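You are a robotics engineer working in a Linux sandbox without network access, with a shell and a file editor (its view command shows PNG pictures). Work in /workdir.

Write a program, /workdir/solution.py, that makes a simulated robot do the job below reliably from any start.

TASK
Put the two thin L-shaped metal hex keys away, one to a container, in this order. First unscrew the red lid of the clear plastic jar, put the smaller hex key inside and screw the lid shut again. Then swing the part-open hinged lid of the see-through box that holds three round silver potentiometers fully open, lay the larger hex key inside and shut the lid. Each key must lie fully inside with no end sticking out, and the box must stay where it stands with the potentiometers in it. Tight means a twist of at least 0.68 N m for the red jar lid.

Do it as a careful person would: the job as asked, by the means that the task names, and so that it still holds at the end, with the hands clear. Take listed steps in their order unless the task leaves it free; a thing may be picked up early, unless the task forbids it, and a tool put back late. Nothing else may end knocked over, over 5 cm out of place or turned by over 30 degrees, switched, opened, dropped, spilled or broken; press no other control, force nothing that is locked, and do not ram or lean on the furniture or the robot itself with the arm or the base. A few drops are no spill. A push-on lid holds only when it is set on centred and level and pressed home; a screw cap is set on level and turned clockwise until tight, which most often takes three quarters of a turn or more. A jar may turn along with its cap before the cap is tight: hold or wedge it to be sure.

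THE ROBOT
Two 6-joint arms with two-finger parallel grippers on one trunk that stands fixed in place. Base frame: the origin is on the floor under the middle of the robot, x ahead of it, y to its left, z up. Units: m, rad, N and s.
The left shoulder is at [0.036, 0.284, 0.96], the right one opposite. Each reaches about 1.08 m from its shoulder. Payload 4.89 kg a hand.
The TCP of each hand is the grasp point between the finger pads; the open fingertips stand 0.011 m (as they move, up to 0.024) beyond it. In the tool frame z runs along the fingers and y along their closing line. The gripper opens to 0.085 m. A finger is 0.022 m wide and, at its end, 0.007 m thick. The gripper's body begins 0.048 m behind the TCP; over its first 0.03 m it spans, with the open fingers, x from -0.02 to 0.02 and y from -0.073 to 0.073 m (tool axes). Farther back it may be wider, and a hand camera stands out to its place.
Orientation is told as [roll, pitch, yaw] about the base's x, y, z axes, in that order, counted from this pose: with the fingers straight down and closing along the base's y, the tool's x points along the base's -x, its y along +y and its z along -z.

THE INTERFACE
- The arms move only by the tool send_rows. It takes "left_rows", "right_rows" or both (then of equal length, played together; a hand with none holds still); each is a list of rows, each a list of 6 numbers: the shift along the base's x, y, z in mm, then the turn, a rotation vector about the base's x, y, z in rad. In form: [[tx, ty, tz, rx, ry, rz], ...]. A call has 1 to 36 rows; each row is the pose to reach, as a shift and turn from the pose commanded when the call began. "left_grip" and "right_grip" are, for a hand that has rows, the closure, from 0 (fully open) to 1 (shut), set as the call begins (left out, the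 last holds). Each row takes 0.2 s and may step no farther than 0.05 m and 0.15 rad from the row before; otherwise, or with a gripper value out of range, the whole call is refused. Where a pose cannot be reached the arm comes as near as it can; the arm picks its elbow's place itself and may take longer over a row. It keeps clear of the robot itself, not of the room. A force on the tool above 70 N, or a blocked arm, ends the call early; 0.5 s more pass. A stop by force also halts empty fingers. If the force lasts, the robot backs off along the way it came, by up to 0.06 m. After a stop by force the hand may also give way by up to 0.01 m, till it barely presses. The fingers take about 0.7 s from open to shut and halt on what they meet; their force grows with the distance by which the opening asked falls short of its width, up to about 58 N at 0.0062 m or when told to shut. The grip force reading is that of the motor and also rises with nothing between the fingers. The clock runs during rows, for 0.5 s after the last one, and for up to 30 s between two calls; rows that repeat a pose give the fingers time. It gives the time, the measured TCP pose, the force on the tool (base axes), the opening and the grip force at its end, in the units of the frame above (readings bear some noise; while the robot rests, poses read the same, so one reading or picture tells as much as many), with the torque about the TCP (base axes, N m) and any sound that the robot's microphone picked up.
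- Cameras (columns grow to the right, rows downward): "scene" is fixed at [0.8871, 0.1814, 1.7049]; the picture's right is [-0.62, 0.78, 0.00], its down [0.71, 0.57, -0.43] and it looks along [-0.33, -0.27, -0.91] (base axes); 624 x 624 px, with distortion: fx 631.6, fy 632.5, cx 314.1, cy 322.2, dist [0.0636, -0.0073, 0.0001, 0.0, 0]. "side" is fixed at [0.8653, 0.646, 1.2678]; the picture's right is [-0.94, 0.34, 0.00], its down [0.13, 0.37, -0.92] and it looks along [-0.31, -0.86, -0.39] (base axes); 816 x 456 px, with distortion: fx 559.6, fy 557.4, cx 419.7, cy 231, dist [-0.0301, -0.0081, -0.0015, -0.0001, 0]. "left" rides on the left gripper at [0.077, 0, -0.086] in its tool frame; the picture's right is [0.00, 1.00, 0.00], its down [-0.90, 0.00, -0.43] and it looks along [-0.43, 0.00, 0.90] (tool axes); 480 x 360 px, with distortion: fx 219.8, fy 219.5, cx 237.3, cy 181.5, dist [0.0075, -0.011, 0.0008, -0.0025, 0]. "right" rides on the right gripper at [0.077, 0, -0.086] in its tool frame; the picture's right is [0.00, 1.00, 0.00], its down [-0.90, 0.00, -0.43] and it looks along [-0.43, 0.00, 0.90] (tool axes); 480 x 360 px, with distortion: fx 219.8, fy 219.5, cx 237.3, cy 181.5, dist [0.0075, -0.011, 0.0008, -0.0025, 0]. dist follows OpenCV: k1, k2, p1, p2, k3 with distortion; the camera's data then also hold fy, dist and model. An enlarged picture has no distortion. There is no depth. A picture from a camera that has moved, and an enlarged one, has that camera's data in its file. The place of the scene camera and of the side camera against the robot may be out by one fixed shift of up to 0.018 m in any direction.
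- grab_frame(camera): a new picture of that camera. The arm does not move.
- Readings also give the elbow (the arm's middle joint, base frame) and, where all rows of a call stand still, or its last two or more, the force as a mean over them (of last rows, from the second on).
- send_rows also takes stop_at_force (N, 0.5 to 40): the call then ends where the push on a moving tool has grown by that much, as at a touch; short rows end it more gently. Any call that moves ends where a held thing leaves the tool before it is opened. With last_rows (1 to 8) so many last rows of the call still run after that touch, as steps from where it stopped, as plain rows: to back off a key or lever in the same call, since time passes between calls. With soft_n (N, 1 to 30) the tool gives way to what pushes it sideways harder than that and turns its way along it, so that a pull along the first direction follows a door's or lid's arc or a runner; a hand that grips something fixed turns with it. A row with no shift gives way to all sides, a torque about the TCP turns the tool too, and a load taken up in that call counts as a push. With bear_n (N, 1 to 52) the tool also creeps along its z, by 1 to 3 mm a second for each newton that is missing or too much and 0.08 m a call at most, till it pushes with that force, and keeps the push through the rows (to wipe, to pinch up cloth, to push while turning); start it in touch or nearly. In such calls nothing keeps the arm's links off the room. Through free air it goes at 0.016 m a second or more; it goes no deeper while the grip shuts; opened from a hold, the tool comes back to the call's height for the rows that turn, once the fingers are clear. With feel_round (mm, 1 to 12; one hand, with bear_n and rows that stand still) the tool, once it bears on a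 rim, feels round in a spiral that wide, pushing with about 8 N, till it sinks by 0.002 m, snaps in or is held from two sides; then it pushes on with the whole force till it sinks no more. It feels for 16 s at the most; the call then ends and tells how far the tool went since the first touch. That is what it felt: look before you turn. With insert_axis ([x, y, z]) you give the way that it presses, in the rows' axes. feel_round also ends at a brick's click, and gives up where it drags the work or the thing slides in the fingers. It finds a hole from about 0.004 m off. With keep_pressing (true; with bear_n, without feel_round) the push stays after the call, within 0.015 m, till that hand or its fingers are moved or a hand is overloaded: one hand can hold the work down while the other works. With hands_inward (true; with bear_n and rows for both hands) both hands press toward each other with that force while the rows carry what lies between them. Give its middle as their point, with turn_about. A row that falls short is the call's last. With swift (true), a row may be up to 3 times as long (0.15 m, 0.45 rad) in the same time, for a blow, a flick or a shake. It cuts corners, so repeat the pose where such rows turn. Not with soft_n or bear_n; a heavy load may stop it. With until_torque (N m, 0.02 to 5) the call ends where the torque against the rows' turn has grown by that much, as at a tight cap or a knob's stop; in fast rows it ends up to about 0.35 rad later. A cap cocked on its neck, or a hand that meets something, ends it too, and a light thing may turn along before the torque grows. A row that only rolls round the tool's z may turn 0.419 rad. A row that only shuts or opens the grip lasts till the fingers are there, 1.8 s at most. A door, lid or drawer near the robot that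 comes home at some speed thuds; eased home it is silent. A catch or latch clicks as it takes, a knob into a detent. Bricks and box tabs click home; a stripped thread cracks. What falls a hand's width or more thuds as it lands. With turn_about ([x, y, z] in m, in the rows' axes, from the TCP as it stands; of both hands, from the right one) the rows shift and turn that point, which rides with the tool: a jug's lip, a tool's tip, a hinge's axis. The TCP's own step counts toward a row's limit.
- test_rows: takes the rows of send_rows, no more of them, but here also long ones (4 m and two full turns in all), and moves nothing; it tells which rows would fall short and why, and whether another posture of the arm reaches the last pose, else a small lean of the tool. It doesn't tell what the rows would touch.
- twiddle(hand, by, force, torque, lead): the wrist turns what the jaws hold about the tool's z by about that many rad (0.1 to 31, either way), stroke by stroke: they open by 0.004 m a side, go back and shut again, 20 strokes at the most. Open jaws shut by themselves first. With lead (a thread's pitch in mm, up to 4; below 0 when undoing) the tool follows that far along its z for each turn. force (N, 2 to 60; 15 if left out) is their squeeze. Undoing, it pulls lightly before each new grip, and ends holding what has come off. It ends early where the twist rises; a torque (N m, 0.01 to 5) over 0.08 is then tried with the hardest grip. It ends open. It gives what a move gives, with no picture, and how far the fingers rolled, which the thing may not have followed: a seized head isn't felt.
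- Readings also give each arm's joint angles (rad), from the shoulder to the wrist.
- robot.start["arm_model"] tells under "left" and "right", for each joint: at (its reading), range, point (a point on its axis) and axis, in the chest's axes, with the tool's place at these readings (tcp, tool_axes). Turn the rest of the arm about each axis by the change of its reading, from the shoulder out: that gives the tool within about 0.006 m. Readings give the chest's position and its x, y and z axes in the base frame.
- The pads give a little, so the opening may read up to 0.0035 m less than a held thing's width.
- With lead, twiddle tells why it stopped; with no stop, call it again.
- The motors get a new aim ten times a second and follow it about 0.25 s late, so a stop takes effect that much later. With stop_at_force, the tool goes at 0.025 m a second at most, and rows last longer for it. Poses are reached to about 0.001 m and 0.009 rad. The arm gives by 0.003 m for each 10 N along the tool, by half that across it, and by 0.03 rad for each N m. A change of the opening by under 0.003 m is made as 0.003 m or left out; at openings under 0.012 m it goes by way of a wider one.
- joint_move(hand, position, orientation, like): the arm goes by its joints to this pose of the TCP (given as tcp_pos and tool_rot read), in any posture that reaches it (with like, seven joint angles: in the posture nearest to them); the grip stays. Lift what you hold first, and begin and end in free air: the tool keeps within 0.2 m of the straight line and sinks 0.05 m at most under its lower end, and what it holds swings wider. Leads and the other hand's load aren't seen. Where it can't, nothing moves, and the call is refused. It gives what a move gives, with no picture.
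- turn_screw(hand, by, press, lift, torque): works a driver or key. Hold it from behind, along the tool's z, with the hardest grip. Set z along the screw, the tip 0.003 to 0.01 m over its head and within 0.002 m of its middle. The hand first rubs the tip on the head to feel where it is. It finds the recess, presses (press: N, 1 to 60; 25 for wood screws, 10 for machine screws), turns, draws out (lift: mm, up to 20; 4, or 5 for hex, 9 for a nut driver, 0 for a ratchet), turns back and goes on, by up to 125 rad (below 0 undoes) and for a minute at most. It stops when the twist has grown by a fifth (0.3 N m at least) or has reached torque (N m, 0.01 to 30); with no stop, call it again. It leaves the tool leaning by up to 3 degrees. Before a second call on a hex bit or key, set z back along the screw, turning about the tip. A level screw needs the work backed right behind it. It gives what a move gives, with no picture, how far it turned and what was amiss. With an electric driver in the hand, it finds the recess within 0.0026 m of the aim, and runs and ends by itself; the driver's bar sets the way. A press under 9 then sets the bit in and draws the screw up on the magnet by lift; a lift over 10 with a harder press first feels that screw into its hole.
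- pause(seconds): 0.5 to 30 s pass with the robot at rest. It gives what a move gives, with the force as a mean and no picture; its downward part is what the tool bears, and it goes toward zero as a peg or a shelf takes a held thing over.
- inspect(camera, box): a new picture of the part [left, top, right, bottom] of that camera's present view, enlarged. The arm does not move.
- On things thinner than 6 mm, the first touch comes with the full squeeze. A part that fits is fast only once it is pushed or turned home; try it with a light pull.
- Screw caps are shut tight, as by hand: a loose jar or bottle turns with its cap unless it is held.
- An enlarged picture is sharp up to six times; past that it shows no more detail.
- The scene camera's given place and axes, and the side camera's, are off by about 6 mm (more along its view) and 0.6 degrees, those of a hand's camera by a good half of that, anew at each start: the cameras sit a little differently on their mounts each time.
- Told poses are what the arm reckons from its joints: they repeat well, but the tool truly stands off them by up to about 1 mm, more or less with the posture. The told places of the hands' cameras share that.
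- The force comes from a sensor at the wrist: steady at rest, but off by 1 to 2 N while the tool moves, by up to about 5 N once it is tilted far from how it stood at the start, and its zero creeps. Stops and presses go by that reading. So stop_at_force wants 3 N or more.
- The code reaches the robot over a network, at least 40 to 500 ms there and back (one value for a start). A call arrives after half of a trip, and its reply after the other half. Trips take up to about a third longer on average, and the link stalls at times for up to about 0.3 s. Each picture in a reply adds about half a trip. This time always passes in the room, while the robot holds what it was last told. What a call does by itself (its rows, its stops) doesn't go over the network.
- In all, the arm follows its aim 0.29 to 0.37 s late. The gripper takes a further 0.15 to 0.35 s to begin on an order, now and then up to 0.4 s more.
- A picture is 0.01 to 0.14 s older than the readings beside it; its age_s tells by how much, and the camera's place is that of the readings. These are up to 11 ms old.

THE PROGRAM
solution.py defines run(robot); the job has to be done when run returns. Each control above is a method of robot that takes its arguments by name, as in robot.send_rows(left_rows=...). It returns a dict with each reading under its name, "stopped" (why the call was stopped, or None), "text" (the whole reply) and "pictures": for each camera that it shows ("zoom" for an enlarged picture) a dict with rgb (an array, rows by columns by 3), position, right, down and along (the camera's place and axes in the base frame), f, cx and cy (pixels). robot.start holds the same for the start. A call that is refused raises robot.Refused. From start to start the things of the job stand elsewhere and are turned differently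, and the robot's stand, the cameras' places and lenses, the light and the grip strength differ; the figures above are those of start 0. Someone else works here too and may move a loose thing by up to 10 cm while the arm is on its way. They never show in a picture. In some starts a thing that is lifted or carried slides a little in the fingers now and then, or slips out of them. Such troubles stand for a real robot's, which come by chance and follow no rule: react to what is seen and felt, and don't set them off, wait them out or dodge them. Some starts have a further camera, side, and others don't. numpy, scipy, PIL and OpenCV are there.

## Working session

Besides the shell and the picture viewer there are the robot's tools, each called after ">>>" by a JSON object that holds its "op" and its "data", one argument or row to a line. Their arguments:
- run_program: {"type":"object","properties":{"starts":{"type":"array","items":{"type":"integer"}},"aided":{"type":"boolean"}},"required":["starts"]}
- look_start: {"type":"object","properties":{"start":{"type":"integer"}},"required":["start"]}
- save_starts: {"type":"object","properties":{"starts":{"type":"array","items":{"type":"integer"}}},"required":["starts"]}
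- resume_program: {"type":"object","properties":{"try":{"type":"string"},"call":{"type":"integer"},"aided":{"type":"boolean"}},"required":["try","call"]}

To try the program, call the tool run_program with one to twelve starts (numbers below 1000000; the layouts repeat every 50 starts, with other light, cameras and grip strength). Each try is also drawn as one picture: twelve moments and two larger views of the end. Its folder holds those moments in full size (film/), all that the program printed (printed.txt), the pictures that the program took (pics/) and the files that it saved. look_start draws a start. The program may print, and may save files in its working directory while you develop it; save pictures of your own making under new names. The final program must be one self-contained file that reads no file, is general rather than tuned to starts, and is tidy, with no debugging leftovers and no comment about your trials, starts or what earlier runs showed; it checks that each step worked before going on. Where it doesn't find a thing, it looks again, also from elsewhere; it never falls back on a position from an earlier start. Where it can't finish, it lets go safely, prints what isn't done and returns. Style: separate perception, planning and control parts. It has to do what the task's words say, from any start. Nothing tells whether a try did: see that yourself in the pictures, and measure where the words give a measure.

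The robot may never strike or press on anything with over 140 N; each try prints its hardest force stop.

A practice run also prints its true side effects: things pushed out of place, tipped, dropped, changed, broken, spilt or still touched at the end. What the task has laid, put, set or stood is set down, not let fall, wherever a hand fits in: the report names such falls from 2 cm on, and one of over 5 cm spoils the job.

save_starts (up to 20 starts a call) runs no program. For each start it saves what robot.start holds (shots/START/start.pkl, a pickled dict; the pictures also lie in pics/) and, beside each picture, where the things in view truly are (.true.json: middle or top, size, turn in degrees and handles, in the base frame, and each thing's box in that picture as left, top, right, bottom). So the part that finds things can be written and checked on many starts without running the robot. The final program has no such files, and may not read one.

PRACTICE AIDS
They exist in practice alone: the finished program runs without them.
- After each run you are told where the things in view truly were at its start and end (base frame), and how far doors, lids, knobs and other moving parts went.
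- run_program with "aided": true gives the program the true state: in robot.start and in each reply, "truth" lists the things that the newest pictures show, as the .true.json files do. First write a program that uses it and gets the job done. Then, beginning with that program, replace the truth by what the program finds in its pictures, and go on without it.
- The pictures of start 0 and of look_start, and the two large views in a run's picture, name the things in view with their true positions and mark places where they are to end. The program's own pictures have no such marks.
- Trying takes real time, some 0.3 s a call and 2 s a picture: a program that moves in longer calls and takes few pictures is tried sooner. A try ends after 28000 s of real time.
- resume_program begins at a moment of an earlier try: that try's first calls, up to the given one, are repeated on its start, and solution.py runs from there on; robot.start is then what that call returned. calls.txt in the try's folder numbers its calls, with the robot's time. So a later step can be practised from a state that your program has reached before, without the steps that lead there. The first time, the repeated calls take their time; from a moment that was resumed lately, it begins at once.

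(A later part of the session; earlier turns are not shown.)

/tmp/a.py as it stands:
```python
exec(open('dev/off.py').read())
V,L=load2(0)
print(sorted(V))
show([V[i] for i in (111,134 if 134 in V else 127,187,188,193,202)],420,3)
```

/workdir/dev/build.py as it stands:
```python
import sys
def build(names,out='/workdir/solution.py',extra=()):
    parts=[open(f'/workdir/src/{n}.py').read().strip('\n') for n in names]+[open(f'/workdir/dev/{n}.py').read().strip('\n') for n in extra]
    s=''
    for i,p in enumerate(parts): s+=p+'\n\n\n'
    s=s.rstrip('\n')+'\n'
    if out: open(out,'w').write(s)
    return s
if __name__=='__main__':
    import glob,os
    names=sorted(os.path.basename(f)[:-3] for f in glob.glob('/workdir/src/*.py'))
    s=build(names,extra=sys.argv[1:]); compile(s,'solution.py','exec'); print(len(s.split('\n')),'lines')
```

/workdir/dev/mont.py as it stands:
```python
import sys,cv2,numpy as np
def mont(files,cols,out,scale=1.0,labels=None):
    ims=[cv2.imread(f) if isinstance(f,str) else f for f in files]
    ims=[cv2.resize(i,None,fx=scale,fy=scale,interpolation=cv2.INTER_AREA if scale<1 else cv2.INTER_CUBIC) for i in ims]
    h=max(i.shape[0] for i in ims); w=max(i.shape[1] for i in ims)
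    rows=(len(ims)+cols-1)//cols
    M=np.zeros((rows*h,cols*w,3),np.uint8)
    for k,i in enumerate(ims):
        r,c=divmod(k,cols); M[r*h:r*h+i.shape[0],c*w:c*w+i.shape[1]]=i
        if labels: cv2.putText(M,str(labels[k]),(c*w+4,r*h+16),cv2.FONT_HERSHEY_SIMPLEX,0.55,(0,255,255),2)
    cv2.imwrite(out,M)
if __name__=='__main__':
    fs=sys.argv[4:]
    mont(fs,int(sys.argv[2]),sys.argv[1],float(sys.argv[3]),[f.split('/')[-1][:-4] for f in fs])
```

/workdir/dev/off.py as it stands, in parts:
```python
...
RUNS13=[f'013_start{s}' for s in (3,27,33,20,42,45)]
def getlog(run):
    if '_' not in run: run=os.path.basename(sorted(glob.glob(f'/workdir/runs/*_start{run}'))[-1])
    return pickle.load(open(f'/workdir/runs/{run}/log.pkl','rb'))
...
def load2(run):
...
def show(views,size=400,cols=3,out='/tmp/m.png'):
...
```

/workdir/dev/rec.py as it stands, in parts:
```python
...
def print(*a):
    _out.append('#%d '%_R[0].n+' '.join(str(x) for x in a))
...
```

```bash
cd /workdir && cat src/33_keyplans.py src/34_lidplans.py
```

```text
# ======================================================================================
# Planning: taking a key and letting it go
# ======================================================================================

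HOVER = 0.025


class Grasp(NamedTuple):
    """The hand's pose at a key that lies on the bench, and that key in the tool frame once it is pinched."""
    cost: float
    arm: object
    pose: Pose
    opening: float
    held: Key

    @property
    def tidy(self):
        """Is the key held level by its long arm, with the bend in sight of the hand's camera?"""
        return self.held.pose.R[0, 0] < -0.999


def margin_cost(margin):
    return np.where(margin > 0, 0.005 / np.maximum(margin, MARGINS[0]), np.inf)


def misses_fingers(points, thick, opening):
    """Do these points of a key, in the tool frame, keep clear of the places where the fingertips come down?"""
    beside, across, beyond = np.abs(points).T
    return ((beside > PAD_HALF_WIDTH + thick / 2 + 0.0035)
            | (abs(across - (opening + PAD_THICKNESS) / 2) > (PAD_THICKNESS + thick) / 2 + 0.0015)
            | (beyond > fingertip(opening) + thick / 2 + 0.002)).all()


def grips(key, opening):
    """(cost, pose, key in the tool frame) of each way to pinch one arm of the key with the fingertips on the bench.

    The hand may lean along that arm, and it may stand askew, as the key turns into line when the fingers shut.
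    """
    thick, line, middle = key.size.thick, key.line(), key.middle
    limbs = (0.0, key.size.long), (key.side * KEY_BEND, key.size.short)
    leans, skews = np.radians([0, 8, -8, 16, -16, 24, -24, 32, -32]), np.radians([0, 12, -12, 24, -24])
    for (angle, reach), lean, skew, flip in itertools.product(limbs, leans, skews, (0, math.pi)):
        way = key.pose.R @ heading(angle)
        axes = hand_axes(bearing(way) + skew + flip, lean, bearing(way) + skew)
        lowest = axes @ [-PAD_HALF_WIDTH * np.sign(axes[2, 0].round(3)), 0, fingertip(thick)]
        for station in np.arange(0.01, reach - 0.002, 0.004):
            contact = key.pose.p + station * way
            pose = Pose(contact - thick / 2 * UP - lowest, axes)
            in_line = Pose(contact + about_z(skew) @ (key.pose.p - contact), about_z(skew) @ key.pose.R)
            held = key._replace(pose=pose.inverse().times(in_line))
            if misses_fingers(pose.local(line), thick, opening) and misses_fingers(held.line(), thick, thick + 0.007):
                overhang = max(0.0, station + PAD_HALF_WIDTH / 2 - reach)
                yield ((lean != 0) + 2 * abs(lean) + 4 * abs(skew) + 40 * apart(contact, middle) + 150 * overhang,
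                       pose, held)


def plan_grasps(arms, relief, key):
    """The grasps of a key that are free and within reach, the best first."""
    grasps = []
    for opening, extra in ((0.02, 0.0), (0.013, 0.6)):
        costs, poses, helds = zip(*grips(key, opening))
        poses, skin = stack(poses), hand_points(opening)
        for arm in arms:
            margin = np.minimum(*(margin_of(arm, relief, poses.shifted(rise * UP), skin) for rise in (0.0, HOVER)))
            total = costs + margin_cost(margin) + extra + 2 * apart(poses.p, arm.chain.base)
            grasps += [Grasp(total[index], arm, poses.pick(index), opening, helds[index])
                       for index in np.flatnonzero(margin)]
    return sorted(grasps, key=lambda grasp: grasp.cost)


def plan_handover(grasp, taker, relief):
    """The pose in which the grasp lays its key on a free spot, turned so that the taker can get a tidy hold of it."""
    key, skin = grasp.pose.times(grasp.held.pose), hand_points(0.02)
    spins = sorted(np.radians(np.arange(-180, 180, 20)), key=abs)
    for spot in free_spots(relief, key.p, 0.055):
        keys = [Pose(lift(spot, key.p[2]), about_z(spin) @ key.R) for spin in spins]
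        lay = stack([pose.times(grasp.held.pose.inverse()) for pose in keys])
        take = stack([Pose(pose.apply([0.02, 0, 0.1]), hand_axes(bearing(pose.R[:, 0]))) for pose in keys])
        angles = taker.chain.solve(take)[0]
        handy = (angles[:, 2] > 1.5 * Chain.LEAST_BEND) & (abs(angles[:, 5]) < 2.4)
        for arm, poses in ((grasp.arm, lay), (grasp.arm, lay.shifted(2 * HOVER * UP)), (taker, take.shifted(-0.08 * UP))):
            handy = handy & (margin_of(arm, relief, poses, skin) == MARGINS[-1]) if handy.any() else handy
        if handy.any():
            return lay.pick(handy.argmax())
    raise Trouble(f'no free place to lay the {grasp.held.size.name} down')


def release_opening(size):
    return size.thick + 0.006


def plan_into_jar(arm, relief, held, foot):
    """Poses that bring the held key over the jar, through its neck, and on until the knuckles near the rim."""
    options = []
    for yaw in np.radians(np.arange(-180, 180, 15)):
        axes = hand_axes(yaw)
        points = held.line() @ axes.T
        middle, radius = cv2.minEnclosingCircle(np.float32(1000 * points[:, :2]))
        middle, radius = lift(middle, 0.0) / 1000, radius / 1000 + held.size.thick / 2
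        swerve = middle * min(1.0, (JAR_RADIUS - 0.006 - radius) / (length(middle) + 1e-6))
        over = foot - middle + (JAR_HEIGHT + 0.012 - min(points[:, 2].min(), -fingertip(0))) * UP
        through = foot - middle + (RING_HEIGHT - 0.008 + fingertip(0)) * UP
        deep = foot - middle + swerve + (JAR_HEIGHT - 0.042 + fingertip(0)) * UP
        poses = [Pose(place, axes) for place in (over, through, deep)]
        hand = hand_points(arm.opening)
        margin = margin_of(arm, relief, stack(poses), hand[hand[:, 2] < -0.06]).min()
        options.append((margin_cost(margin) + 0.3 * length(turn_vector(axes @ arm.pose.R.T)), poses))
    cost, poses = min(options, key=lambda option: option[0])
    if np.isinf(cost):
        raise Trouble(f'the {arm.side} hand does not get into the jar')
    return poses


def plan_into_box(arm, relief, held, box):
    """Poses that bring the held key over the box, and as low between its walls and knobs as the fingers fit."""
    key_points, hand = held.line(), hand_points(release_opening(held.size))
    fingers, thick = hand[hand[:, 2] > -0.035], held.size.thick
    options = list(itertools.product(np.radians(np.arange(-180, 180, 10)), np.radians([0, 12, -12, 24, -24])))
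    axes = np.array([hand_axes(yaw, lean) for yaw, lean in options])
    shifts = Sheet(-0.6 * BOX_HALF, 0.6 * BOX_HALF, 0.002).points(0.0).reshape(-1, 3)
    poses = Pose((box.pose.apply(shifts)[:, None] - axes @ held.middle).reshape(-1, 3), np.tile(axes, (len(shifts), 1, 1)))
    cost = np.tile(0.6 * abs(np.array(options)[:, 1]), len(shifts))
    clear = np.max([margin * (relief.room(lift(poses.apply(key_points), box.pose.p[2] + SHAFT_HEIGHT + margin), margin) > 0.002)
                    for margin in thick / 2 + np.array([0.002, 0.0035, 0.005])], 0)
    inside = (abs(box.pose.local(poses.apply(key_points))[..., :2]) < BOX_HALF).all((1, 2)) & (clear > 0)
    poses, cost = poses.pick(inside), (cost - 300 * clear)[inside]
    floor = box.pose.p[2] + BOX_WALL + thick
    rise = np.max([-relief.room(poses.apply(fingers), 0.002), -relief.room(poses.apply(key_points), thick),
                   floor - poses.apply(key_points)[..., 2].min(-1)], 0)
    poses, cost = poses.shifted(rise[:, None] * UP), cost + 100 * rise
    for index in np.argsort(cost)[:1000]:
        deep = poses.pick(index)
        over = deep.shifted((box.pose.p[2] + BOX_HEIGHT + 0.012 - deep.apply(np.vstack([key_points, fingers]))[:, 2].min()) * UP)
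        if margin_of(arm, relief, stack([over, deep]), hand[hand[:, 2] <= -0.035]).all():
            return [over, deep]
    raise Trouble(f'the {arm.side} hand does not get into the box')
# ======================================================================================
# Planning: the jar's lid and the box's flap
# ======================================================================================

RUN_UP, STROKE, THREAD_PITCH = 0.07, radians(96), 0.003


class Hold(NamedTuple):
    """One hand holds the jar from the side, pointing along a way, while the other turns the lid from above."""
    holder: object
    turner: object
    way: float
    lean: float

    def holding(self, foot):
        """The holder's pose, as low on the jar as its wrist allows."""
        axes = hand_axes(self.way + math.pi, self.lean, self.way)
        return Pose(foot + (0.008 - (hand_points(FULL_OPENING) @ axes[2]).min()) * UP, axes).backed(0.004)

    def ready(self, foot):
        """Where the holder changes its posture, in free air."""
        return self.holding(foot).backed(0.18).shifted(0.17 * UP)

    def turning(self, top, share):
        """The turner's pose at the lid's top, at a share from 0 to 1 of a stroke that undoes it."""
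        return Pose(top, hand_axes(self.way + (share - 0.5) * STROKE))


def plan_hold(arms, relief, foot):
    skin, options = hand_points(FULL_OPENING), []
    for (holder, turner), swing, lean in itertools.product(itertools.permutations(arms),
                                                           np.radians(np.arange(-40, 61, 10)), np.radians([75, 80])):
        hold = Hold(holder, turner, bearing(foot - holder.chain.base) + swing, lean)
        run_up = stack([hold.holding(foot).backed(way) for way in np.linspace(0, RUN_UP, 6)] + [hold.ready(foot)])
        strokes = stack([hold.turning(foot + (SHUT_JAR_HEIGHT + rise) * UP, share)
                         for rise in (0.0, 0.04) for share in np.linspace(0, 1, 9)])
        margins = margin_of(holder, relief, run_up, skin, flipped=True), margin_of(turner, relief, strokes, skin)
        options.append((sum(margin_cost(margin.min()) for margin in margins) + abs(swing - 0.15) + 4 * lean, hold))
    cost, hold = min(options, key=lambda option: option[0])
    if np.isinf(cost):
        raise Trouble('the hands find no room at the jar')
    return hold


def plan_lid_grip(arm, relief, top, yaw):
    """(cost, pose) of the open hand about a lid with that top, turned as near to a yaw as may be."""
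    swings, skin = np.radians(np.arange(-180, 180, 15)), hand_points(FULL_OPENING)
    poses = stack([Pose(top, hand_axes(yaw + swing)) for swing in swings])
    margin = np.minimum(*(margin_of(arm, relief, poses.shifted(rise * UP), skin) for rise in (0.0, 0.05)))
    cost = margin_cost(margin) + 0.4 * abs(swings)
    return cost.min(), poses.pick(cost.argmin())


def plan_lid_rest(arm, relief, foot):
    """The pose in which the hand lays the lid on a free spot near the jar."""
    for spot in free_spots(relief, foot - 0.05 * heading(0.0), 0.055)[:400]:
        if arm.chain.solve(Pose(spot + 0.16 * UP, hand_axes(0.0)))[0][2] > 2 * Chain.LEAST_BEND:
            cost, pose = plan_lid_grip(arm, relief, spot + LID_HEIGHT * UP, bearing(-arm.pose.R[:, 0]))
            if cost < 1.0:
                return pose
    raise Trouble('no free place for the jar lid')


def flap_push(arms, relief, box, leans, corner_side, corner_path):
    """(arm, poses) that lead a corner of the shut fingertips along a path in the box's frame; it depends on the lean."""
    corner, skin = np.array([corner_side * PAD_HALF_WIDTH, 0, fingertip(0)]), hand_points(0.0)
    for lean, arm in itertools.product(np.radians(leans), sorted(arms, key=lambda arm: apart(arm.chain.base, box.pose.p))):
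        axes = box.pose.R @ hand_axes(0.0, lean)
        poses = [Pose(place - axes @ corner, axes) for place in box.pose.apply(corner_path(lean))]
        if margin_of(arm, relief, stack(poses), skin).all():
            return arm, poses
    raise Trouble('no hand reaches the lid of the box')


def plan_flap_opening(arms, relief, box, beyond):
    """The fingertips come in under the flap, push it back to its stop (or that far beyond) and draw away."""
    first, last = max(box.angle - radians(15), radians(25)), FLAP_OPEN - radians(1.5) + beyond
    arc = [flap_point(angle, 0.052) for angle in np.linspace(first, last, 2 + math.ceil((last - first) / 0.1))]
    entry = np.linspace(arc[0] + (-0.04, 0, 0.013), arc[0], 5)
    exit_ = np.linspace(arc[-1], arc[-1] + (-0.035, 0, 0.03), 5)
    return flap_push(arms, relief, box, (50, 42, 34, 58), -1, lambda lean: np.vstack([entry, arc, exit_]))


def plan_flap_closing(arms, relief, box):
    """The fingertips come down behind the flap and draw it forward, without sliding on it, until it is nearly shut."""
    def corner_path(lean):
        reach, overlap, fingers = FLAP_LENGTH + FLAP_TAB, 0.012, hand_axes(0.0, lean)[:, 2]
        arc = [flap_point(angle, reach) + overlap * fingers if angle > math.pi / 2 - lean else
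               flap_point(angle, reach - overlap) for angle in np.arange(box.angle + radians(10), radians(8), -0.09)]
        return np.vstack([np.linspace(arc[0] + 0.035 * UP, arc[0], 5), arc])

    return flap_push(arms, relief, box, (12, 18, 24, 30, 36, 42), 1, corner_path)
```

```bash
cd /workdir && sed -i "s/^def getlog(run):/def getlog(run):\n    run=str(run)/" dev/off.py && python /tmp/a.py
```

```text
Traceback (most recent call last):
  File "/tmp/a.py", line 3, in <module>
    print(sorted(V))
          ~~~~~~^^^
TypeError: '<' not supported between instances of 'int' and 'str'
```

View /tmp/m.png

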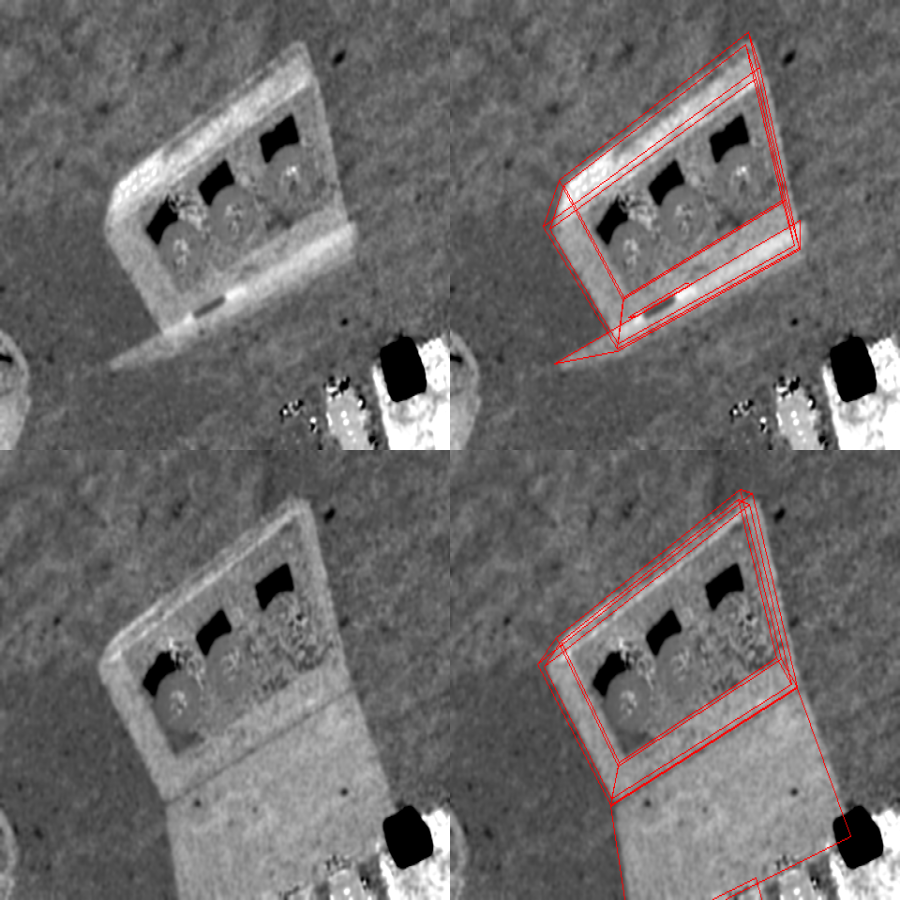

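```bash
cd /workdir && cat > /tmp/a.py <<'E'
exec(open('dev/off.py').read())
V,L=load2(0)
print(list(V))
show([V[i] for i in (111,134 if 134 in V else 127,187,188,193,202)],420,3)
E
rm /tmp/m.png; python /tmp/a.py
```

```text
['scene', 'right', 'left', 'side', 5, 7, 9, 11, 13, 15, 19, 21, 23, 25, 27, 30, 31, 32, 33, 35, 38, 40, 42, 46, 51, 56, 87, 89, 91, 93, 96, 104, 105, 111, 112, 117, 122, 124, 127, 133, 163, 166, 172, 173, 175, 178, 187, 188, 193, 194, 202]
```

View /tmp/m.png

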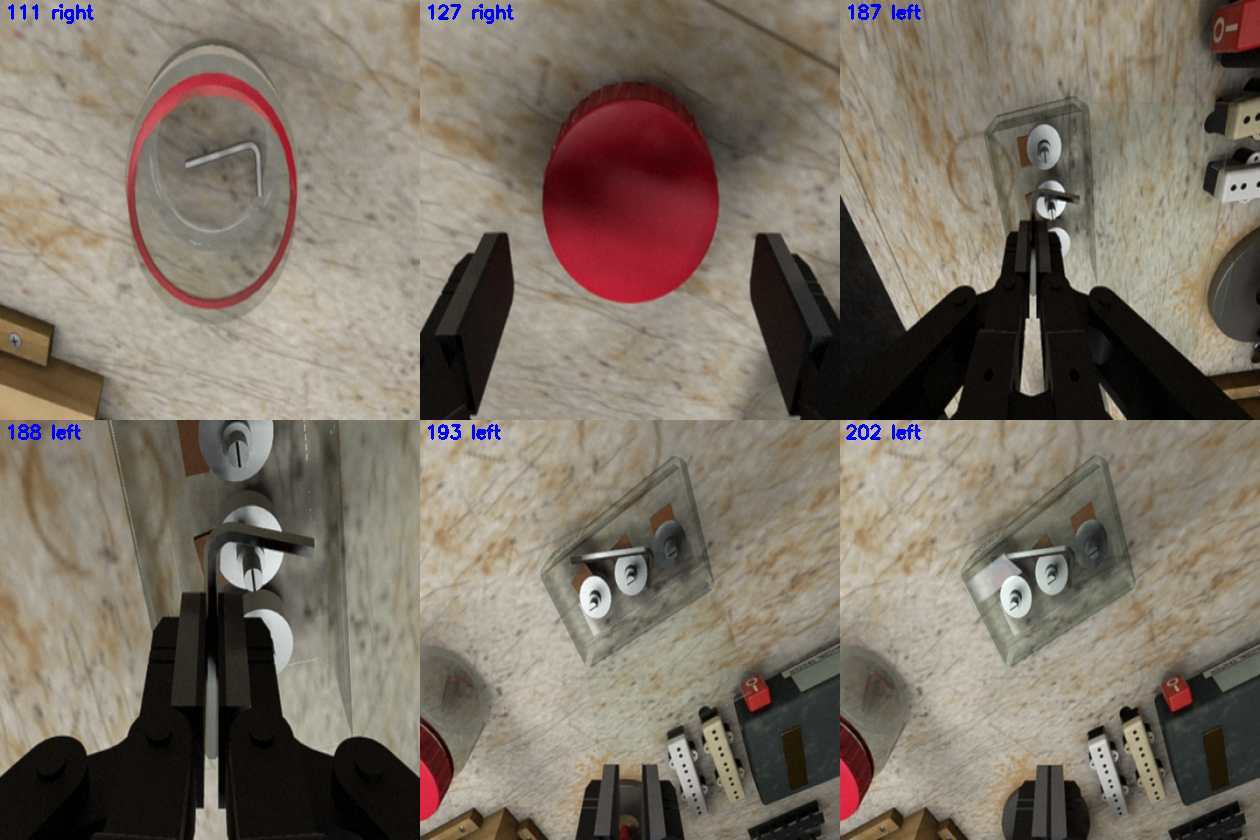

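>>> {"op": "run_program", "data": {
  "starts": [1,2,3,4,5,6,7,8,9,10],
  "aided": true
}}

```text
start 1: the program ran to its end; ended at 648 s after 289 calls; force stops 0; side effects: none; picture: runs/018_start1/film.png
truly, at the start (base frame, m): plastic jar middle [0.87, -0.22, 0.903], turned -90.0 degrees; small hex key middle [0.76, -0.247, 0.862], turned -34.0 degrees; clear box lid middle [0.881, -0.02, 0.922], turned to 49.7 degrees (shut 0.0, open 120.0); large hex key middle [0.745, -0.002, 0.862], turned 77.0 degrees; clear parts box middle [0.87, -0.02, 0.878], turned -90.0 degrees; red jar lid middle [0.87, -0.22, 0.94], turned -90.0 degrees
truly, at the end (base frame, m): plastic jar middle [0.87, -0.221, 0.903], turned -92.0 degrees; small hex key middle [0.863, -0.202, 0.882], turned 134.0 degrees; clear box lid middle [0.869, -0.02, 0.898], turned to -0.0 degrees (shut 0.0, open 120.0); large hex key middle [0.868, -0.026, 0.874], turned 109.0 degrees; clear parts box middle [0.87, -0.02, 0.878], turned -90.0 degrees
truly, parts that move: clear box lid turns from 0 (shut) to 120 (open) degrees: 49.7 at the start, -0 to 120 on the way, -0 at the end; long clamp handle turns from -540 (shut) to 1440 (open) degrees: -100 at the start, -100 to -100 on the way, -100 at the end; long clamp head slides from -40 (shut) to 39 (open) mm: 0 at the start, 0 to 0 on the way, 0 at the end; long clamp jaw slides from -3 (shut) to 8 (open) mm: -0.5 at the start, -0.5 to -0.5 on the way, -0.5 at the end; tape hook slides from 0 (shut) to 45 (open) mm: -0 at the start, -0 to -0 on the way, -0 at the end; potentiometer shaft turns from 0 (shut) to 300 (open) degrees: -0 at the start, -0 to -0 on the way, 0 at the end; potentiometer shaft turns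 from 0 (shut) to 300 (open) degrees: 0 at the start, 0 to 0 on the way, 0 at the end; potentiometer shaft turns from 0 (shut) to 300 (open) degrees: -0 at the start, -0 to -0 on the way, 0 at the end

start 2: the program ran to its end; ended at 227 s after 102 calls; force stops 0; side effects: none; picture: runs/018_start2/film.png
truly, at the start (base frame, m): plastic jar middle [0.82, -0.17, 0.903], turned -90.0 degrees; small hex key middle [0.715, -0.249, 0.862], turned 178.0 degrees; clear box lid middle [0.831, 0.03, 0.922], turned to 49.7 degrees (shut 0.0, open 120.0); large hex key middle [0.691, -0.086, 0.862], turned 3.0 degrees; clear parts box middle [0.82, 0.03, 0.878], turned -90.0 degrees
truly, at the end (base frame, m): plastic jar middle [0.74, -0.149, 0.903], turned -90.0 degrees; small hex key middle [0.799, -0.27, 0.862], turned -174.0 degrees; clear box lid middle [0.831, 0.03, 0.922], turned to 49.7 degrees (shut 0.0, open 120.0); large hex key middle [0.691, -0.086, 0.862], turned 3.0 degrees; clear parts box middle [0.82, 0.03, 0.878], turned -90.0 degrees; red jar lid middle [0.811, -0.324, 0.869], turned -67.0 degrees; potentiometer shaft middle [0.823, 0.0, 0.887], turned to -0.0 degrees (shut 0.0, open 300.0); router switch middle [0.986, -0.08, 0.989], turned to -12.0 degrees (shut -12.0, open 12.0); volume potentiometer middle [0.82, -0.001, 0.873], turned -74.0 degrees; beige wood middle [1.01, -0.276, 0.891], slid to 0.0 (shut 0.0, open 0.012); beige wood middle [1.01, -0.292, 0.891], slid to 0.0 (shut 0.0, open 0.012); beige wood middle [1.01, -0.308, 0.891], slid to 0.0 (shut 0.0, open 0.012); potentiometer shaft middle [0.823, 0.031, 0.887], turned to 0.0 degrees (shut 0.0, open 300.0); ash practice blank middle [1.01, -0.3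, 0.879], turned -90.0 degrees; beige wood middle [1.01, -0.324, 0.891], slid to 0.0 (shut 0.0, open 0.012); volume potentiometer middle [0.82, 0.031, 0.873], turned -82.0 degrees
truly, parts that move: clear box lid turns from 0 (shut) to 120 (open) degrees: 49.7 at the start, 49.7 to 49.7 on the way, 49.7 at the end; long clamp head slides from -40 (shut) to 39 (open) mm: 0 at the start, 0 to 0 on the way, 0 at the end; long clamp jaw slides from -3 (shut) to 8 (open) mm: -0.5 at the start, -0.5 to -0.5 on the way, -0.5 at the end; vice jaw slides from 0 (shut) to 100 (open) mm: -0 at the start, -0 to -0 on the way, -0 at the end; tape hook slides from 0 (shut) to 45 (open) mm: -0 at the start, -0 to -0 on the way, -0 at the end; potentiometer shaft turns from 0 (shut) to 300 (open) degrees: -0 at the start, -0 to -0 on the way, -0 at the end; potentiometer shaft turns from 0 (shut) to 300 (open) degrees: 0 at the start, 0 to 0 on the way, 0 at the end; potentiometer shaft turns from 0 (shut) to 300 (open) degrees: -0 at the start, -0 to -0 on the way, -0 at the end
CRASH ine 1404, in go
    self._travel(arm, goal, *without)
    ~~~~~~~~~~~~^^^^^^^^^^^^^^^^^^^^^
  File "solution.py", line 1395, in _travel
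    raise Trouble(f'the {arm.side} hand did not get to {goal.p.round(3)}: {stopped}')
<run_path>.Trouble: the right hand did not get to [ 0.719 -0.257  0.909]: stopped in row 6 (right hand): the held thing left the tool; the commanded pose is now the measured one

start 3: the program ran to its end; ended at 577 s after 232 calls; force stops 0; side effects: hex key on the floor; picture: runs/018_start3/film.png
truly, at the start (base frame, m): plastic jar middle [0.82, -0.17, 0.903], turned -90.0 degrees; small hex key middle [0.91, -0.075, 0.862], turned 101.0 degrees; clear box lid middle [0.831, 0.03, 0.922], turned to 49.7 degrees (shut 0.0, open 120.0); large hex key middle [0.689, 0.03, 0.862], turned 92.0 degrees; clear parts box middle [0.82, 0.03, 0.878], turned -90.0 degrees; red jar lid middle [0.82, -0.17, 0.94], turned -90.0 degrees
truly, at the end (base frame, m): plastic jar middle [0.821, -0.171, 0.903], turned -92.0 degrees; small hex key middle [-0.092, -0.789, 0.008], turned -155.0 degrees; clear box lid middle [0.819, 0.03, 0.898], turned to -0.0 degrees (shut 0.0, open 120.0); large hex key middle [0.817, 0.022, 0.877], turned 122.0 degrees; clear parts box middle [0.82, 0.03, 0.878], turned -90.0 degrees; long clamp handle middle [0.603, 0.627, 1.015], turned to -100.0 degrees (shut -540.0, open 1440.0); long clamp head middle [0.611, 0.62, 0.947], slid to 0.0 (shut -0.04, open 0.039); long clamp jaw middle [0.596, 0.63, 0.911], slid to -0.0005 (shut -0.003, open 0.008); vice jaw middle [0.621, 0.42, 0.812], slid to -0.0 (shut 0.0, open 0.1); long bass pickup middle [0.448, 0.816, 0.929], turned -90.0 degrees; black bass bridge middle [0.396, 0.778, 0.915], turned -87.0 degrees
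truly, parts that move: clear box lid turns from 0 (shut) to 120 (open) degrees: 49.7 at the start, -0 to 120 on the way, -0 at the end; long clamp handle turns from -540 (shut) to 1440 (open) degrees: -100 at the start, -100 to -100 on the way, -100 at the end; long clamp head slides from -40 (shut) to 39 (open) mm: 0 at the start, 0 to 0 on the way, 0 at the end; long clamp jaw slides from -3 (shut) to 8 (open) mm: -0.5 at the start, -0.5 to -0.5 on the way, -0.5 at the end; vice jaw slides from 0 (shut) to 100 (open) mm: -0 at the start, -0 to -0 on the way, -0 at the end; potentiometer shaft turns from 0 (shut) to 300 (open) degrees: -0 at the start, -0 to -0 on the way, 0 at the end; potentiometer shaft turns from 0 (shut) to 300 (open) degrees: 0 at the start, 0 to 0 on the way, 0 at the end; potentiometer shaft turns from 0 (shut) to 300 (open) degrees: -0 at the start, -0 to -0 on the way, 0 at the end

start 4: the program ran to its end; ended at 514 s after 206 calls; force stops 0; side effects: none; picture: runs/018_start4/film.png
truly, at the start (base frame, m): plastic jar middle [0.77, -0.22, 0.903], turned -90.0 degrees; small hex key middle [0.777, 0.095, 0.862], turned 19.0 degrees; clear box lid middle [0.781, -0.02, 0.922], turned to 49.7 degrees (shut 0.0, open 120.0); large hex key middle [0.768, 0.174, 0.862], turned 73.0 degrees; clear parts box middle [0.77, -0.02, 0.878], turned -90.0 degrees; red jar lid middle [0.77, -0.22, 0.94], turned -90.0 degrees; tape hook middle [0.693, 0.302, 0.872], slid to -0.0 (shut 0.0, open 0.045); small tape measure middle [0.715, 0.334, 0.873], turned -90.0 degrees; long clamp handle middle [0.553, 0.577, 1.015], turned to -100.0 degrees (shut -540.0, open 1440.0); vice jaw middle [0.571, 0.37, 0.812], slid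 to -0.0 (shut 0.0, open 0.1); long clamp head middle [0.561, 0.57, 0.947], slid to 0.0 (shut -0.04, open 0.039); potentiometer shaft middle [0.773, -0.05, 0.887], turned to -0.0 degrees (shut 0.0, open 300.0); volume potentiometer middle [0.77, -0.051, 0.873], turned -74.0 degrees; potentiometer shaft middle [0.773, -0.019, 0.887], turned to 0.0 degrees (shut 0.0, open 300.0); volume potentiometer middle [0.77, -0.02, 0.873], turned -82.0 degrees; long clamp jaw middle [0.546, 0.58, 0.911], slid to -0.0005 (shut -0.003, open 0.008)
truly, at the end (base frame, m): plastic jar middle [0.771, -0.221, 0.903], turned -90.0 degrees; small hex key middle [0.858, -0.094, 0.862], turned -168.0 degrees; clear box lid middle [0.781, -0.02, 0.922], turned to 49.5 degrees (shut 0.0, open 120.0); large hex key middle [0.768, 0.174, 0.862], turned 73.0 degrees; clear parts box middle [0.77, -0.02, 0.878], turned -90.0 degrees; long clamp handle middle [0.553, 0.577, 1.015], turned to -100.0 degrees (shut -540.0, open 1440.0); long clamp head middle [0.561, 0.57, 0.947], slid to 0.0 (shut -0.04, open 0.039); long clamp jaw middle [0.546, 0.58, 0.911], slid to -0.0005 (shut -0.003, open 0.008); long bass pickup middle [0.398, 0.766, 0.929], turned -90.0 degrees; vice jaw middle [0.571, 0.37, 0.812], slid to -0.0 (shut 0.0, open 0.1); red jar lid middle [0.691, -0.359, 0.869], turned -65.0 degrees; long bar clamp middle [0.536, 0.594, 0.8], turned -90.0 degrees; oak routing template middle [0.497, 0.768, 0.912], turned -90.0 degrees; bass guitar body middle [0.505, 0.729, 0.893], turned -90.0 degrees; tape hook middle [0.693, 0.302, 0.872], slid to -0.0 (shut 0.0, open 0.045); small tape measure middle [0.715, 0.334, 0.873], turned -90.0 degrees
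truly, parts that move: clear box lid turns from 0 (shut) to 120 (open) degrees: 49.7 at the start, 49.5 to 49.7 on the way, 49.5 at the end; tape hook slides from 0 (shut) to 45 (open) mm: -0 at the start, -0 to -0 on the way, -0 at the end; long clamp handle turns from -540 (shut) to 1440 (open) degrees: -100 at the start, -100 to -100 on the way, -100 at the end; vice jaw slides from 0 (shut) to 100 (open) mm: -0 at the start, -0 to -0 on the way, -0 at the end; long clamp head slides from -40 (shut) to 39 (open) mm: 0 at the start, 0 to 0 on the way, 0 at the end; potentiometer shaft turns from 0 (shut) to 300 (open) degrees: -0 at the start, -0 to -0 on the way, 0 at the end; potentiometer shaft turns from 0 (shut) to 300 (open) degrees: 0 at the start, 0 to 0 on the way, 0 at the end; long clamp jaw slides from -3 (shut) to 8 (open) mm: -0.5 at the start, -0.5 to -0.5 on the way, -0.5 at the end

start 5: the program ran to its end; ended at 447 s after 200 calls; force stops 0; side effects: none; picture: runs/018_start5/film.png
truly, at the start (base frame, m): plastic jar middle [0.82, -0.12, 0.903], turned -90.0 degrees; small hex key middle [0.709, 0.093, 0.862], turned -179.0 degrees; clear box lid middle [0.831, 0.08, 0.922], turned to 49.7 degrees (shut 0.0, open 120.0); large hex key middle [0.851, -0.028, 0.862], turned 30.0 degrees; clear parts box middle [0.82, 0.08, 0.878], turned -90.0 degrees; red jar lid middle [0.82, -0.12, 0.94], turned -90.0 degrees; tape hook middle [0.743, 0.403, 0.872], slid to -0.0 (shut 0.0, open 0.045)
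truly, at the end (base frame, m): plastic jar middle [0.82, -0.121, 0.903], turned -90.0 degrees; small hex key middle [0.73, 0.091, 0.862], turned 175.0 degrees; clear box lid middle [0.831, 0.08, 0.922], turned to 49.7 degrees (shut 0.0, open 120.0); large hex key middle [0.851, -0.028, 0.862], turned 30.0 degrees; clear parts box middle [0.82, 0.08, 0.878], turned -90.0 degrees; long clamp handle middle [0.603, 0.677, 1.015], turned to -100.0 degrees (shut -540.0, open 1440.0); long clamp head middle [0.611, 0.67, 0.947], slid to 0.0 (shut -0.04, open 0.039); long clamp jaw middle [0.596, 0.681, 0.911], slid to -0.0005 (shut -0.003, open 0.008); vice jaw middle [0.621, 0.47, 0.812], slid to -0.0 (shut 0.0, open 0.1); tape hook middle [0.743, 0.403, 0.872], slid to -0.0 (shut 0.0, open 0.045)
truly, parts that move: clear box lid turns from 0 (shut) to 120 (open) degrees: 49.7 at the start, 49.7 to 49.7 on the way, 49.7 at the end; tape hook slides from 0 (shut) to 45 (open) mm: -0 at the start, -0 to -0 on the way, -0 at the end; long clamp handle turns from -540 (shut) to 1440 (open) degrees: -100 at the start, -100 to -100 on the way, -100 at the end; long clamp head slides from -40 (shut) to 39 (open) mm: 0 at the start, 0 to 0 on the way, 0 at the end; long clamp jaw slides from -3 (shut) to 8 (open) mm: -0.5 at the start, -0.5 to -0.5 on the way, -0.5 at the end; vice jaw slides from 0 (shut) to 100 (open) mm: -0 at the start, -0 to -0 on the way, -0 at the end; potentiometer shaft turns from 0 (shut) to 300 (open) degrees: -0 at the start, -0 to -0 on the way, -0 at the end; potentiometer shaft turns from 0 (shut) to 300 (open) degrees: 0 at the start, 0 to 0 on the way, 0 at the end

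start 6: the program ran to its end; ended at 460 s after 203 calls; force stops 0; side effects: none; picture: runs/018_start6/film.png
truly, at the start (base frame, m): plastic jar middle [0.77, -0.17, 0.903], turned -90.0 degrees; small hex key middle [0.857, -0.126, 0.862], turned 22.0 degrees; clear box lid middle [0.781, 0.03, 0.922], turned to 49.7 degrees (shut 0.0, open 120.0); large hex key middle [0.715, 0.134, 0.862], turned -18.0 degrees; clear parts box middle [0.77, 0.03, 0.878], turned -90.0 degrees; red jar lid middle [0.77, -0.17, 0.94], turned -90.0 degrees
truly, at the end (base frame, m): plastic jar middle [0.77, -0.171, 0.903], turned -91.0 degrees; small hex key middle [0.783, -0.186, 0.866], turned 91.0 degrees; clear box lid middle [0.781, 0.03, 0.922], turned to 49.7 degrees (shut 0.0, open 120.0); large hex key middle [0.715, 0.134, 0.862], turned -18.0 degrees; clear parts box middle [0.77, 0.03, 0.878], turned -90.0 degrees; vice jaw middle [0.571, 0.42, 0.812], slid to -0.0 (shut 0.0, open 0.1); tape hook middle [0.693, 0.352, 0.872], slid to -0.0 (shut 0.0, open 0.045); small tape measure middle [0.715, 0.384, 0.873], turned -90.0 degrees; red jar lid middle [0.726, -0.311, 0.869], turned -67.0 degrees
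truly, parts that move: clear box lid turns from 0 (shut) to 120 (open) degrees: 49.7 at the start, 49.7 to 49.7 on the way, 49.7 at the end; long clamp jaw slides from -3 (shut) to 8 (open) mm: -0.5 at the start, -0.5 to -0.5 on the way, -0.5 at the end; vice jaw slides from 0 (shut) to 100 (open) mm: -0 at the start, -0 to -0 on the way, -0 at the end; tape hook slides from 0 (shut) to 45 (open) mm: -0 at the start, -0 to -0 on the way, -0 at the end; potentiometer shaft turns from 0 (shut) to 300 (open) degrees: -0 at the start, -0 to -0 on the way, -0 at the end; potentiometer shaft turns from 0 (shut) to 300 (open) degrees: 0 at the start, 0 to 0 on the way, 0 at the end; potentiometer shaft turns from 0 (shut) to 300 (open) degrees: -0 at the start, -0 to -0 on the way, -0 at the end; tester switch turns from -12 (shut) to 12 (open) degrees: -12 at the start, -12 to -12 on the way, -12 at the end

start 7: the program ran to its end; ended at 468 s after 192 calls; force stops 0; side effects: none; picture: runs/018_start7/film.png
truly, at the start (base frame, m): plastic jar middle [0.82, -0.22, 0.903], turned -90.0 degrees; small hex key middle [0.699, -0.29, 0.862], turned 22.0 degrees; clear box lid middle [0.831, -0.02, 0.922], turned to 49.7 degrees (shut 0.0, open 120.0); large hex key middle [0.683, 0.041, 0.862], turned 151.0 degrees; clear parts box middle [0.82, -0.02, 0.878], turned -90.0 degrees; red jar lid middle [0.82, -0.22, 0.94], turned -90.0 degrees
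truly, at the end (base frame, m): plastic jar middle [0.82, -0.221, 0.903], turned -91.0 degrees; small hex key middle [0.712, -0.292, 0.862], turned 92.0 degrees; clear box lid middle [0.831, -0.02, 0.922], turned to 49.7 degrees (shut 0.0, open 120.0); large hex key middle [0.683, 0.041, 0.862], turned 151.0 degrees; clear parts box middle [0.82, -0.02, 0.878], turned -90.0 degrees; long clamp handle middle [0.603, 0.577, 1.015], turned to -100.0 degrees (shut -540.0, open 1440.0); long clamp head middle [0.611, 0.57, 0.947], slid to 0.0 (shut -0.04, open 0.039); long clamp jaw middle [0.596, 0.58, 0.911], slid to -0.0005 (shut -0.003, open 0.008); long bass pickup middle [0.448, 0.766, 0.929], turned -90.0 degrees; black bass bridge middle [0.396, 0.728, 0.915], turned -87.0 degrees; vice jaw middle [0.621, 0.37, 0.812], slid to -0.0 (shut 0.0, open 0.1); long bar clamp middle [0.586, 0.594, 0.8], turned -90.0 degrees; oak routing template middle [0.547, 0.768, 0.912], turned -90.0 degrees; bass guitar body middle [0.555, 0.729, 0.893], turned -90.0 degrees
truly, parts that move: clear box lid turns from 0 (shut) to 120 (open) degrees: 49.7 at the start, 49.7 to 49.7 on the way, 49.7 at the end; long clamp handle turns from -540 (shut) to 1440 (open) degrees: -100 at the start, -100 to -100 on the way, -100 at the end; long clamp head slides from -40 (shut) to 39 (open) mm: 0 at the start, 0 to 0 on the way, 0 at the end; long clamp jaw slides from -3 (shut) to 8 (open) mm: -0.5 at the start, -0.5 to -0.5 on the way, -0.5 at the end; vice jaw slides from 0 (shut) to 100 (open) mm: -0 at the start, -0 to -0 on the way, -0 at the end; potentiometer shaft turns from 0 (shut) to 300 (open) degrees: -0 at the start, -0 to -0 on the way, -0 at the end; tape hook slides from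 0 (shut) to 45 (open) mm: -0 at the start, -0 to -0 on the way, -0 at the end; potentiometer shaft turns from 0 (shut) to 300 (open) degrees: 0 at the start, 0 to 0 on the way, 0 at the end

start 8: the program ran to its end; ended at 492 s after 214 calls; force stops 0; side effects: none; picture: runs/018_start8/film.png
truly, at the start (base frame, m): plastic jar middle [0.82, -0.22, 0.903], turned -90.0 degrees; small hex key middle [0.768, -0.347, 0.862], turned -31.0 degrees; clear box lid middle [0.831, -0.02, 0.922], turned to 49.7 degrees (shut 0.0, open 120.0); large hex key middle [0.895, 0.082, 0.862], turned 7.0 degrees; clear parts box middle [0.82, -0.02, 0.878], turned -90.0 degrees; red jar lid middle [0.82, -0.22, 0.94], turned -90.0 degrees
truly, at the end (base frame, m): plastic jar middle [0.82, -0.221, 0.903], turned -90.0 degrees; small hex key middle [0.798, -0.372, 0.862], turned -34.0 degrees; clear box lid middle [0.831, -0.02, 0.922], turned to 49.7 degrees (shut 0.0, open 120.0); large hex key middle [0.895, 0.082, 0.862], turned 7.0 degrees; clear parts box middle [0.82, -0.02, 0.878], turned -90.0 degrees; vice jaw middle [0.621, 0.37, 0.812], slid to -0.0 (shut 0.0, open 0.1); long bar clamp middle [0.586, 0.594, 0.8], turned -90.0 degrees; red jar lid middle [0.702, -0.312, 0.869], turned -51.0 degrees
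truly, parts that move: clear box lid turns from 0 (shut) to 120 (open) degrees: 49.7 at the start, 49.7 to 49.7 on the way, 49.7 at the end; long clamp handle turns from -540 (shut) to 1440 (open) degrees: -100 at the start, -100 to -100 on the way, -100 at the end; long clamp head slides from -40 (shut) to 39 (open) mm: 0 at the start, 0 to 0 on the way, 0 at the end; long clamp jaw slides from -3 (shut) to 8 (open) mm: -0.5 at the start, -0.5 to -0.5 on the way, -0.5 at the end; vice jaw slides from 0 (shut) to 100 (open) mm: -0 at the start, -0 to -0 on the way, -0 at the end; potentiometer shaft turns from 0 (shut) to 300 (open) degrees: -0 at the start, -0 to -0 on the way, -0 at the end; tape hook slides from 0 (shut) to 45 (open) mm: -0 at the start, -0 to -0 on the way, -0 at the end; potentiometer shaft turns from 0 (shut) to 300 (open) degrees: 0 at the start, 0 to 0 on the way, 0 at the end

start 9: the program ran to its end; ended at 350 s after 165 calls; force stops 0; side effects: hex key on the floor; picture: runs/018_start9/film.png
truly, at the start (base frame, m): plastic jar middle [0.82, -0.17, 0.903], turned -90.0 degrees; small hex key middle [0.755, -0.269, 0.862], turned -82.0 degrees; clear box lid middle [0.831, 0.03, 0.922], turned to 49.7 degrees (shut 0.0, open 120.0); large hex key middle [0.869, 0.201, 0.862], turned 52.0 degrees; clear parts box middle [0.82, 0.03, 0.878], turned -90.0 degrees; red jar lid middle [0.82, -0.17, 0.94], turned -90.0 degrees
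truly, at the end (base frame, m): plastic jar middle [0.82, -0.17, 0.903], turned -90.0 degrees; small hex key middle [0.587, -0.508, 0.559], turned -104.0 degrees; clear box lid middle [0.831, 0.03, 0.922], turned to 49.7 degrees (shut 0.0, open 120.0); large hex key middle [0.869, 0.201, 0.862], turned 52.0 degrees; clear parts box middle [0.82, 0.03, 0.878], turned -90.0 degrees; red jar lid middle [0.822, -0.348, 0.869], turned -66.0 degrees; potentiometer shaft middle [0.823, 0.0, 0.887], turned to -0.0 degrees (shut 0.0, open 300.0); beige wood middle [1.01, -0.276, 0.891], slid to 0.0 (shut 0.0, open 0.012); beige wood middle [1.01, -0.292, 0.891], slid to 0.0 (shut 0.0, open 0.012); volume potentiometer middle [0.82, -0.001, 0.873], turned -74.0 degrees; beige wood middle [1.01, -0.308, 0.891], slid to 0.0 (shut 0.0, open 0.012); ash practice blank middle [1.01, -0.3, 0.879], turned -90.0 degrees; beige wood middle [1.01, -0.324, 0.891], slid to 0.0 (shut 0.0, open 0.012); router switch middle [0.986, -0.08, 0.989], turned to -12.0 degrees (shut -12.0, open 12.0); long clamp handle middle [0.603, 0.627, 1.015], turned to -100.0 degrees (shut -540.0, open 1440.0); potentiometer shaft middle [0.823, 0.031, 0.887], turned to 0.0 degrees (shut 0.0, open 300.0)
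truly, parts that move: clear box lid turns from 0 (shut) to 120 (open) degrees: 49.7 at the start, 49.7 to 49.7 on the way, 49.7 at the end; long clamp handle turns from -540 (shut) to 1440 (open) degrees: -100 at the start, -100 to -100 on the way, -100 at the end; long clamp head slides from -40 (shut) to 39 (open) mm: 0 at the start, 0 to 0 on the way, 0 at the end; long clamp jaw slides from -3 (shut) to 8 (open) mm: -0.5 at the start, -0.5 to -0.5 on the way, -0.5 at the end; vice jaw slides from 0 (shut) to 100 (open) mm: -0 at the start, -0 to -0 on the way, -0 at the end; potentiometer shaft turns from 0 (shut) to 300 (open) degrees: -0 at the start, -0 to -0 on the way, -0 at the end; potentiometer shaft turns from 0 (shut) to 300 (open) degrees: 0 at the start, 0 to 0 on the way, 0 at the end; potentiometer shaft turns from 0 (shut) to 300 (open) degrees: -0 at the start, -0 to -0 on the way, -0 at the end
CRASH ne 1404, in go
    self._travel(arm, goal, *without)
    ~~~~~~~~~~~~^^^^^^^^^^^^^^^^^^^^^
  File "solution.py", line 1395, in _travel
    raise Trouble(f'the {arm.side} hand did not get to {goal.p.round(3)}: {stopped}')
<run_path>.Trouble: the right hand did not get to [ 0.747 -0.248  0.911]: stopped in row 10 (right hand): the held thing left the tool; the commanded pose is now the measured one

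start 10: the program ran to its end; ended at 362 s after 163 calls; force stops 0; side effects: none; picture: runs/018_start10/film.png
truly, at the start (base frame, m): plastic jar middle [0.87, -0.17, 0.903], turned -90.0 degrees; small hex key middle [0.951, -0.012, 0.862], turned -152.0 degrees; clear box lid middle [0.881, 0.03, 0.922], turned to 49.7 degrees (shut 0.0, open 120.0); large hex key middle [0.943, 0.167, 0.862], turned -28.0 degrees; clear parts box middle [0.87, 0.03, 0.878], turned -90.0 degrees
truly, at the end (base frame, m): plastic jar middle [0.87, -0.171, 0.903], turned -90.0 degrees; small hex key middle [0.781, -0.084, 0.862], turned 131.0 degrees; clear box lid middle [0.881, 0.03, 0.922], turned to 49.7 degrees (shut 0.0, open 120.0); large hex key middle [0.943, 0.167, 0.862], turned -28.0 degrees; clear parts box middle [0.87, 0.03, 0.878], turned -90.0 degrees; potentiometer shaft middle [0.873, 0.0, 0.887], turned to -0.0 degrees (shut 0.0, open 300.0); volume potentiometer middle [0.87, -0.001, 0.873], turned -74.0 degrees; potentiometer shaft middle [0.873, 0.031, 0.887], turned to 0.0 degrees (shut 0.0, open 300.0); volume potentiometer middle [0.87, 0.03, 0.873], turned -82.0 degrees; potentiometer shaft middle [0.873, 0.062, 0.887], turned to -0.0 degrees (shut 0.0, open 300.0); volume potentiometer middle [0.87, 0.062, 0.873], turned -90.0 degrees; red jar lid middle [0.847, -0.307, 0.869], turned -50.0 degrees; router switch middle [1.036, -0.08, 0.989], turned to -12.0 degrees (shut -12.0, open 12.0); tester switch middle [0.989, 0.096, 0.88], turned to -12.0 degrees (shut -12.0, open 12.0); white spare pickup middle [1.045, 0.015, 0.87], turned -3.0 degrees; router bit middle [1.075, -0.08, 0.902], turned to -0.0 degrees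 (shut 0.0, open 360.0)
truly, parts that move: clear box lid turns from 0 (shut) to 120 (open) degrees: 49.7 at the start, 49.7 to 49.7 on the way, 49.7 at the end; long clamp handle turns from -540 (shut) to 1440 (open) degrees: -100 at the start, -100 to -100 on the way, -100 at the end; long clamp head slides from -40 (shut) to 39 (open) mm: 0 at the start, 0 to 0 on the way, 0 at the end; long clamp jaw slides from -3 (shut) to 8 (open) mm: -0.5 at the start, -0.5 to -0.5 on the way, -0.5 at the end; vice jaw slides from 0 (shut) to 100 (open) mm: -0 at the start, -0 to -0 on the way, -0 at the end; potentiometer shaft turns from 0 (shut) to 300 (open) degrees: -0 at the start, -0 to -0 on the way, -0 at the end; potentiometer shaft turns from 0 (shut) to 300 (open) degrees: 0 at the start, 0 to 0 on the way, 0 at the end; potentiometer shaft turns from 0 (shut) to 300 (open) degrees: -0 at the start, -0 to -0 on the way, -0 at the end
CRASH ne 1404, in go
    self._travel(arm, goal, *without)
    ~~~~~~~~~~~~^^^^^^^^^^^^^^^^^^^^^
  File "solution.py", line 1395, in _travel
    raise Trouble(f'the {arm.side} hand did not get to {goal.p.round(3)}: {stopped}')
<run_path>.Trouble: the right hand did not get to [ 0.792 -0.087  0.91 ]: stopped in row 15 (right hand): the held thing left the tool; the commanded pose is now the measured one
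```

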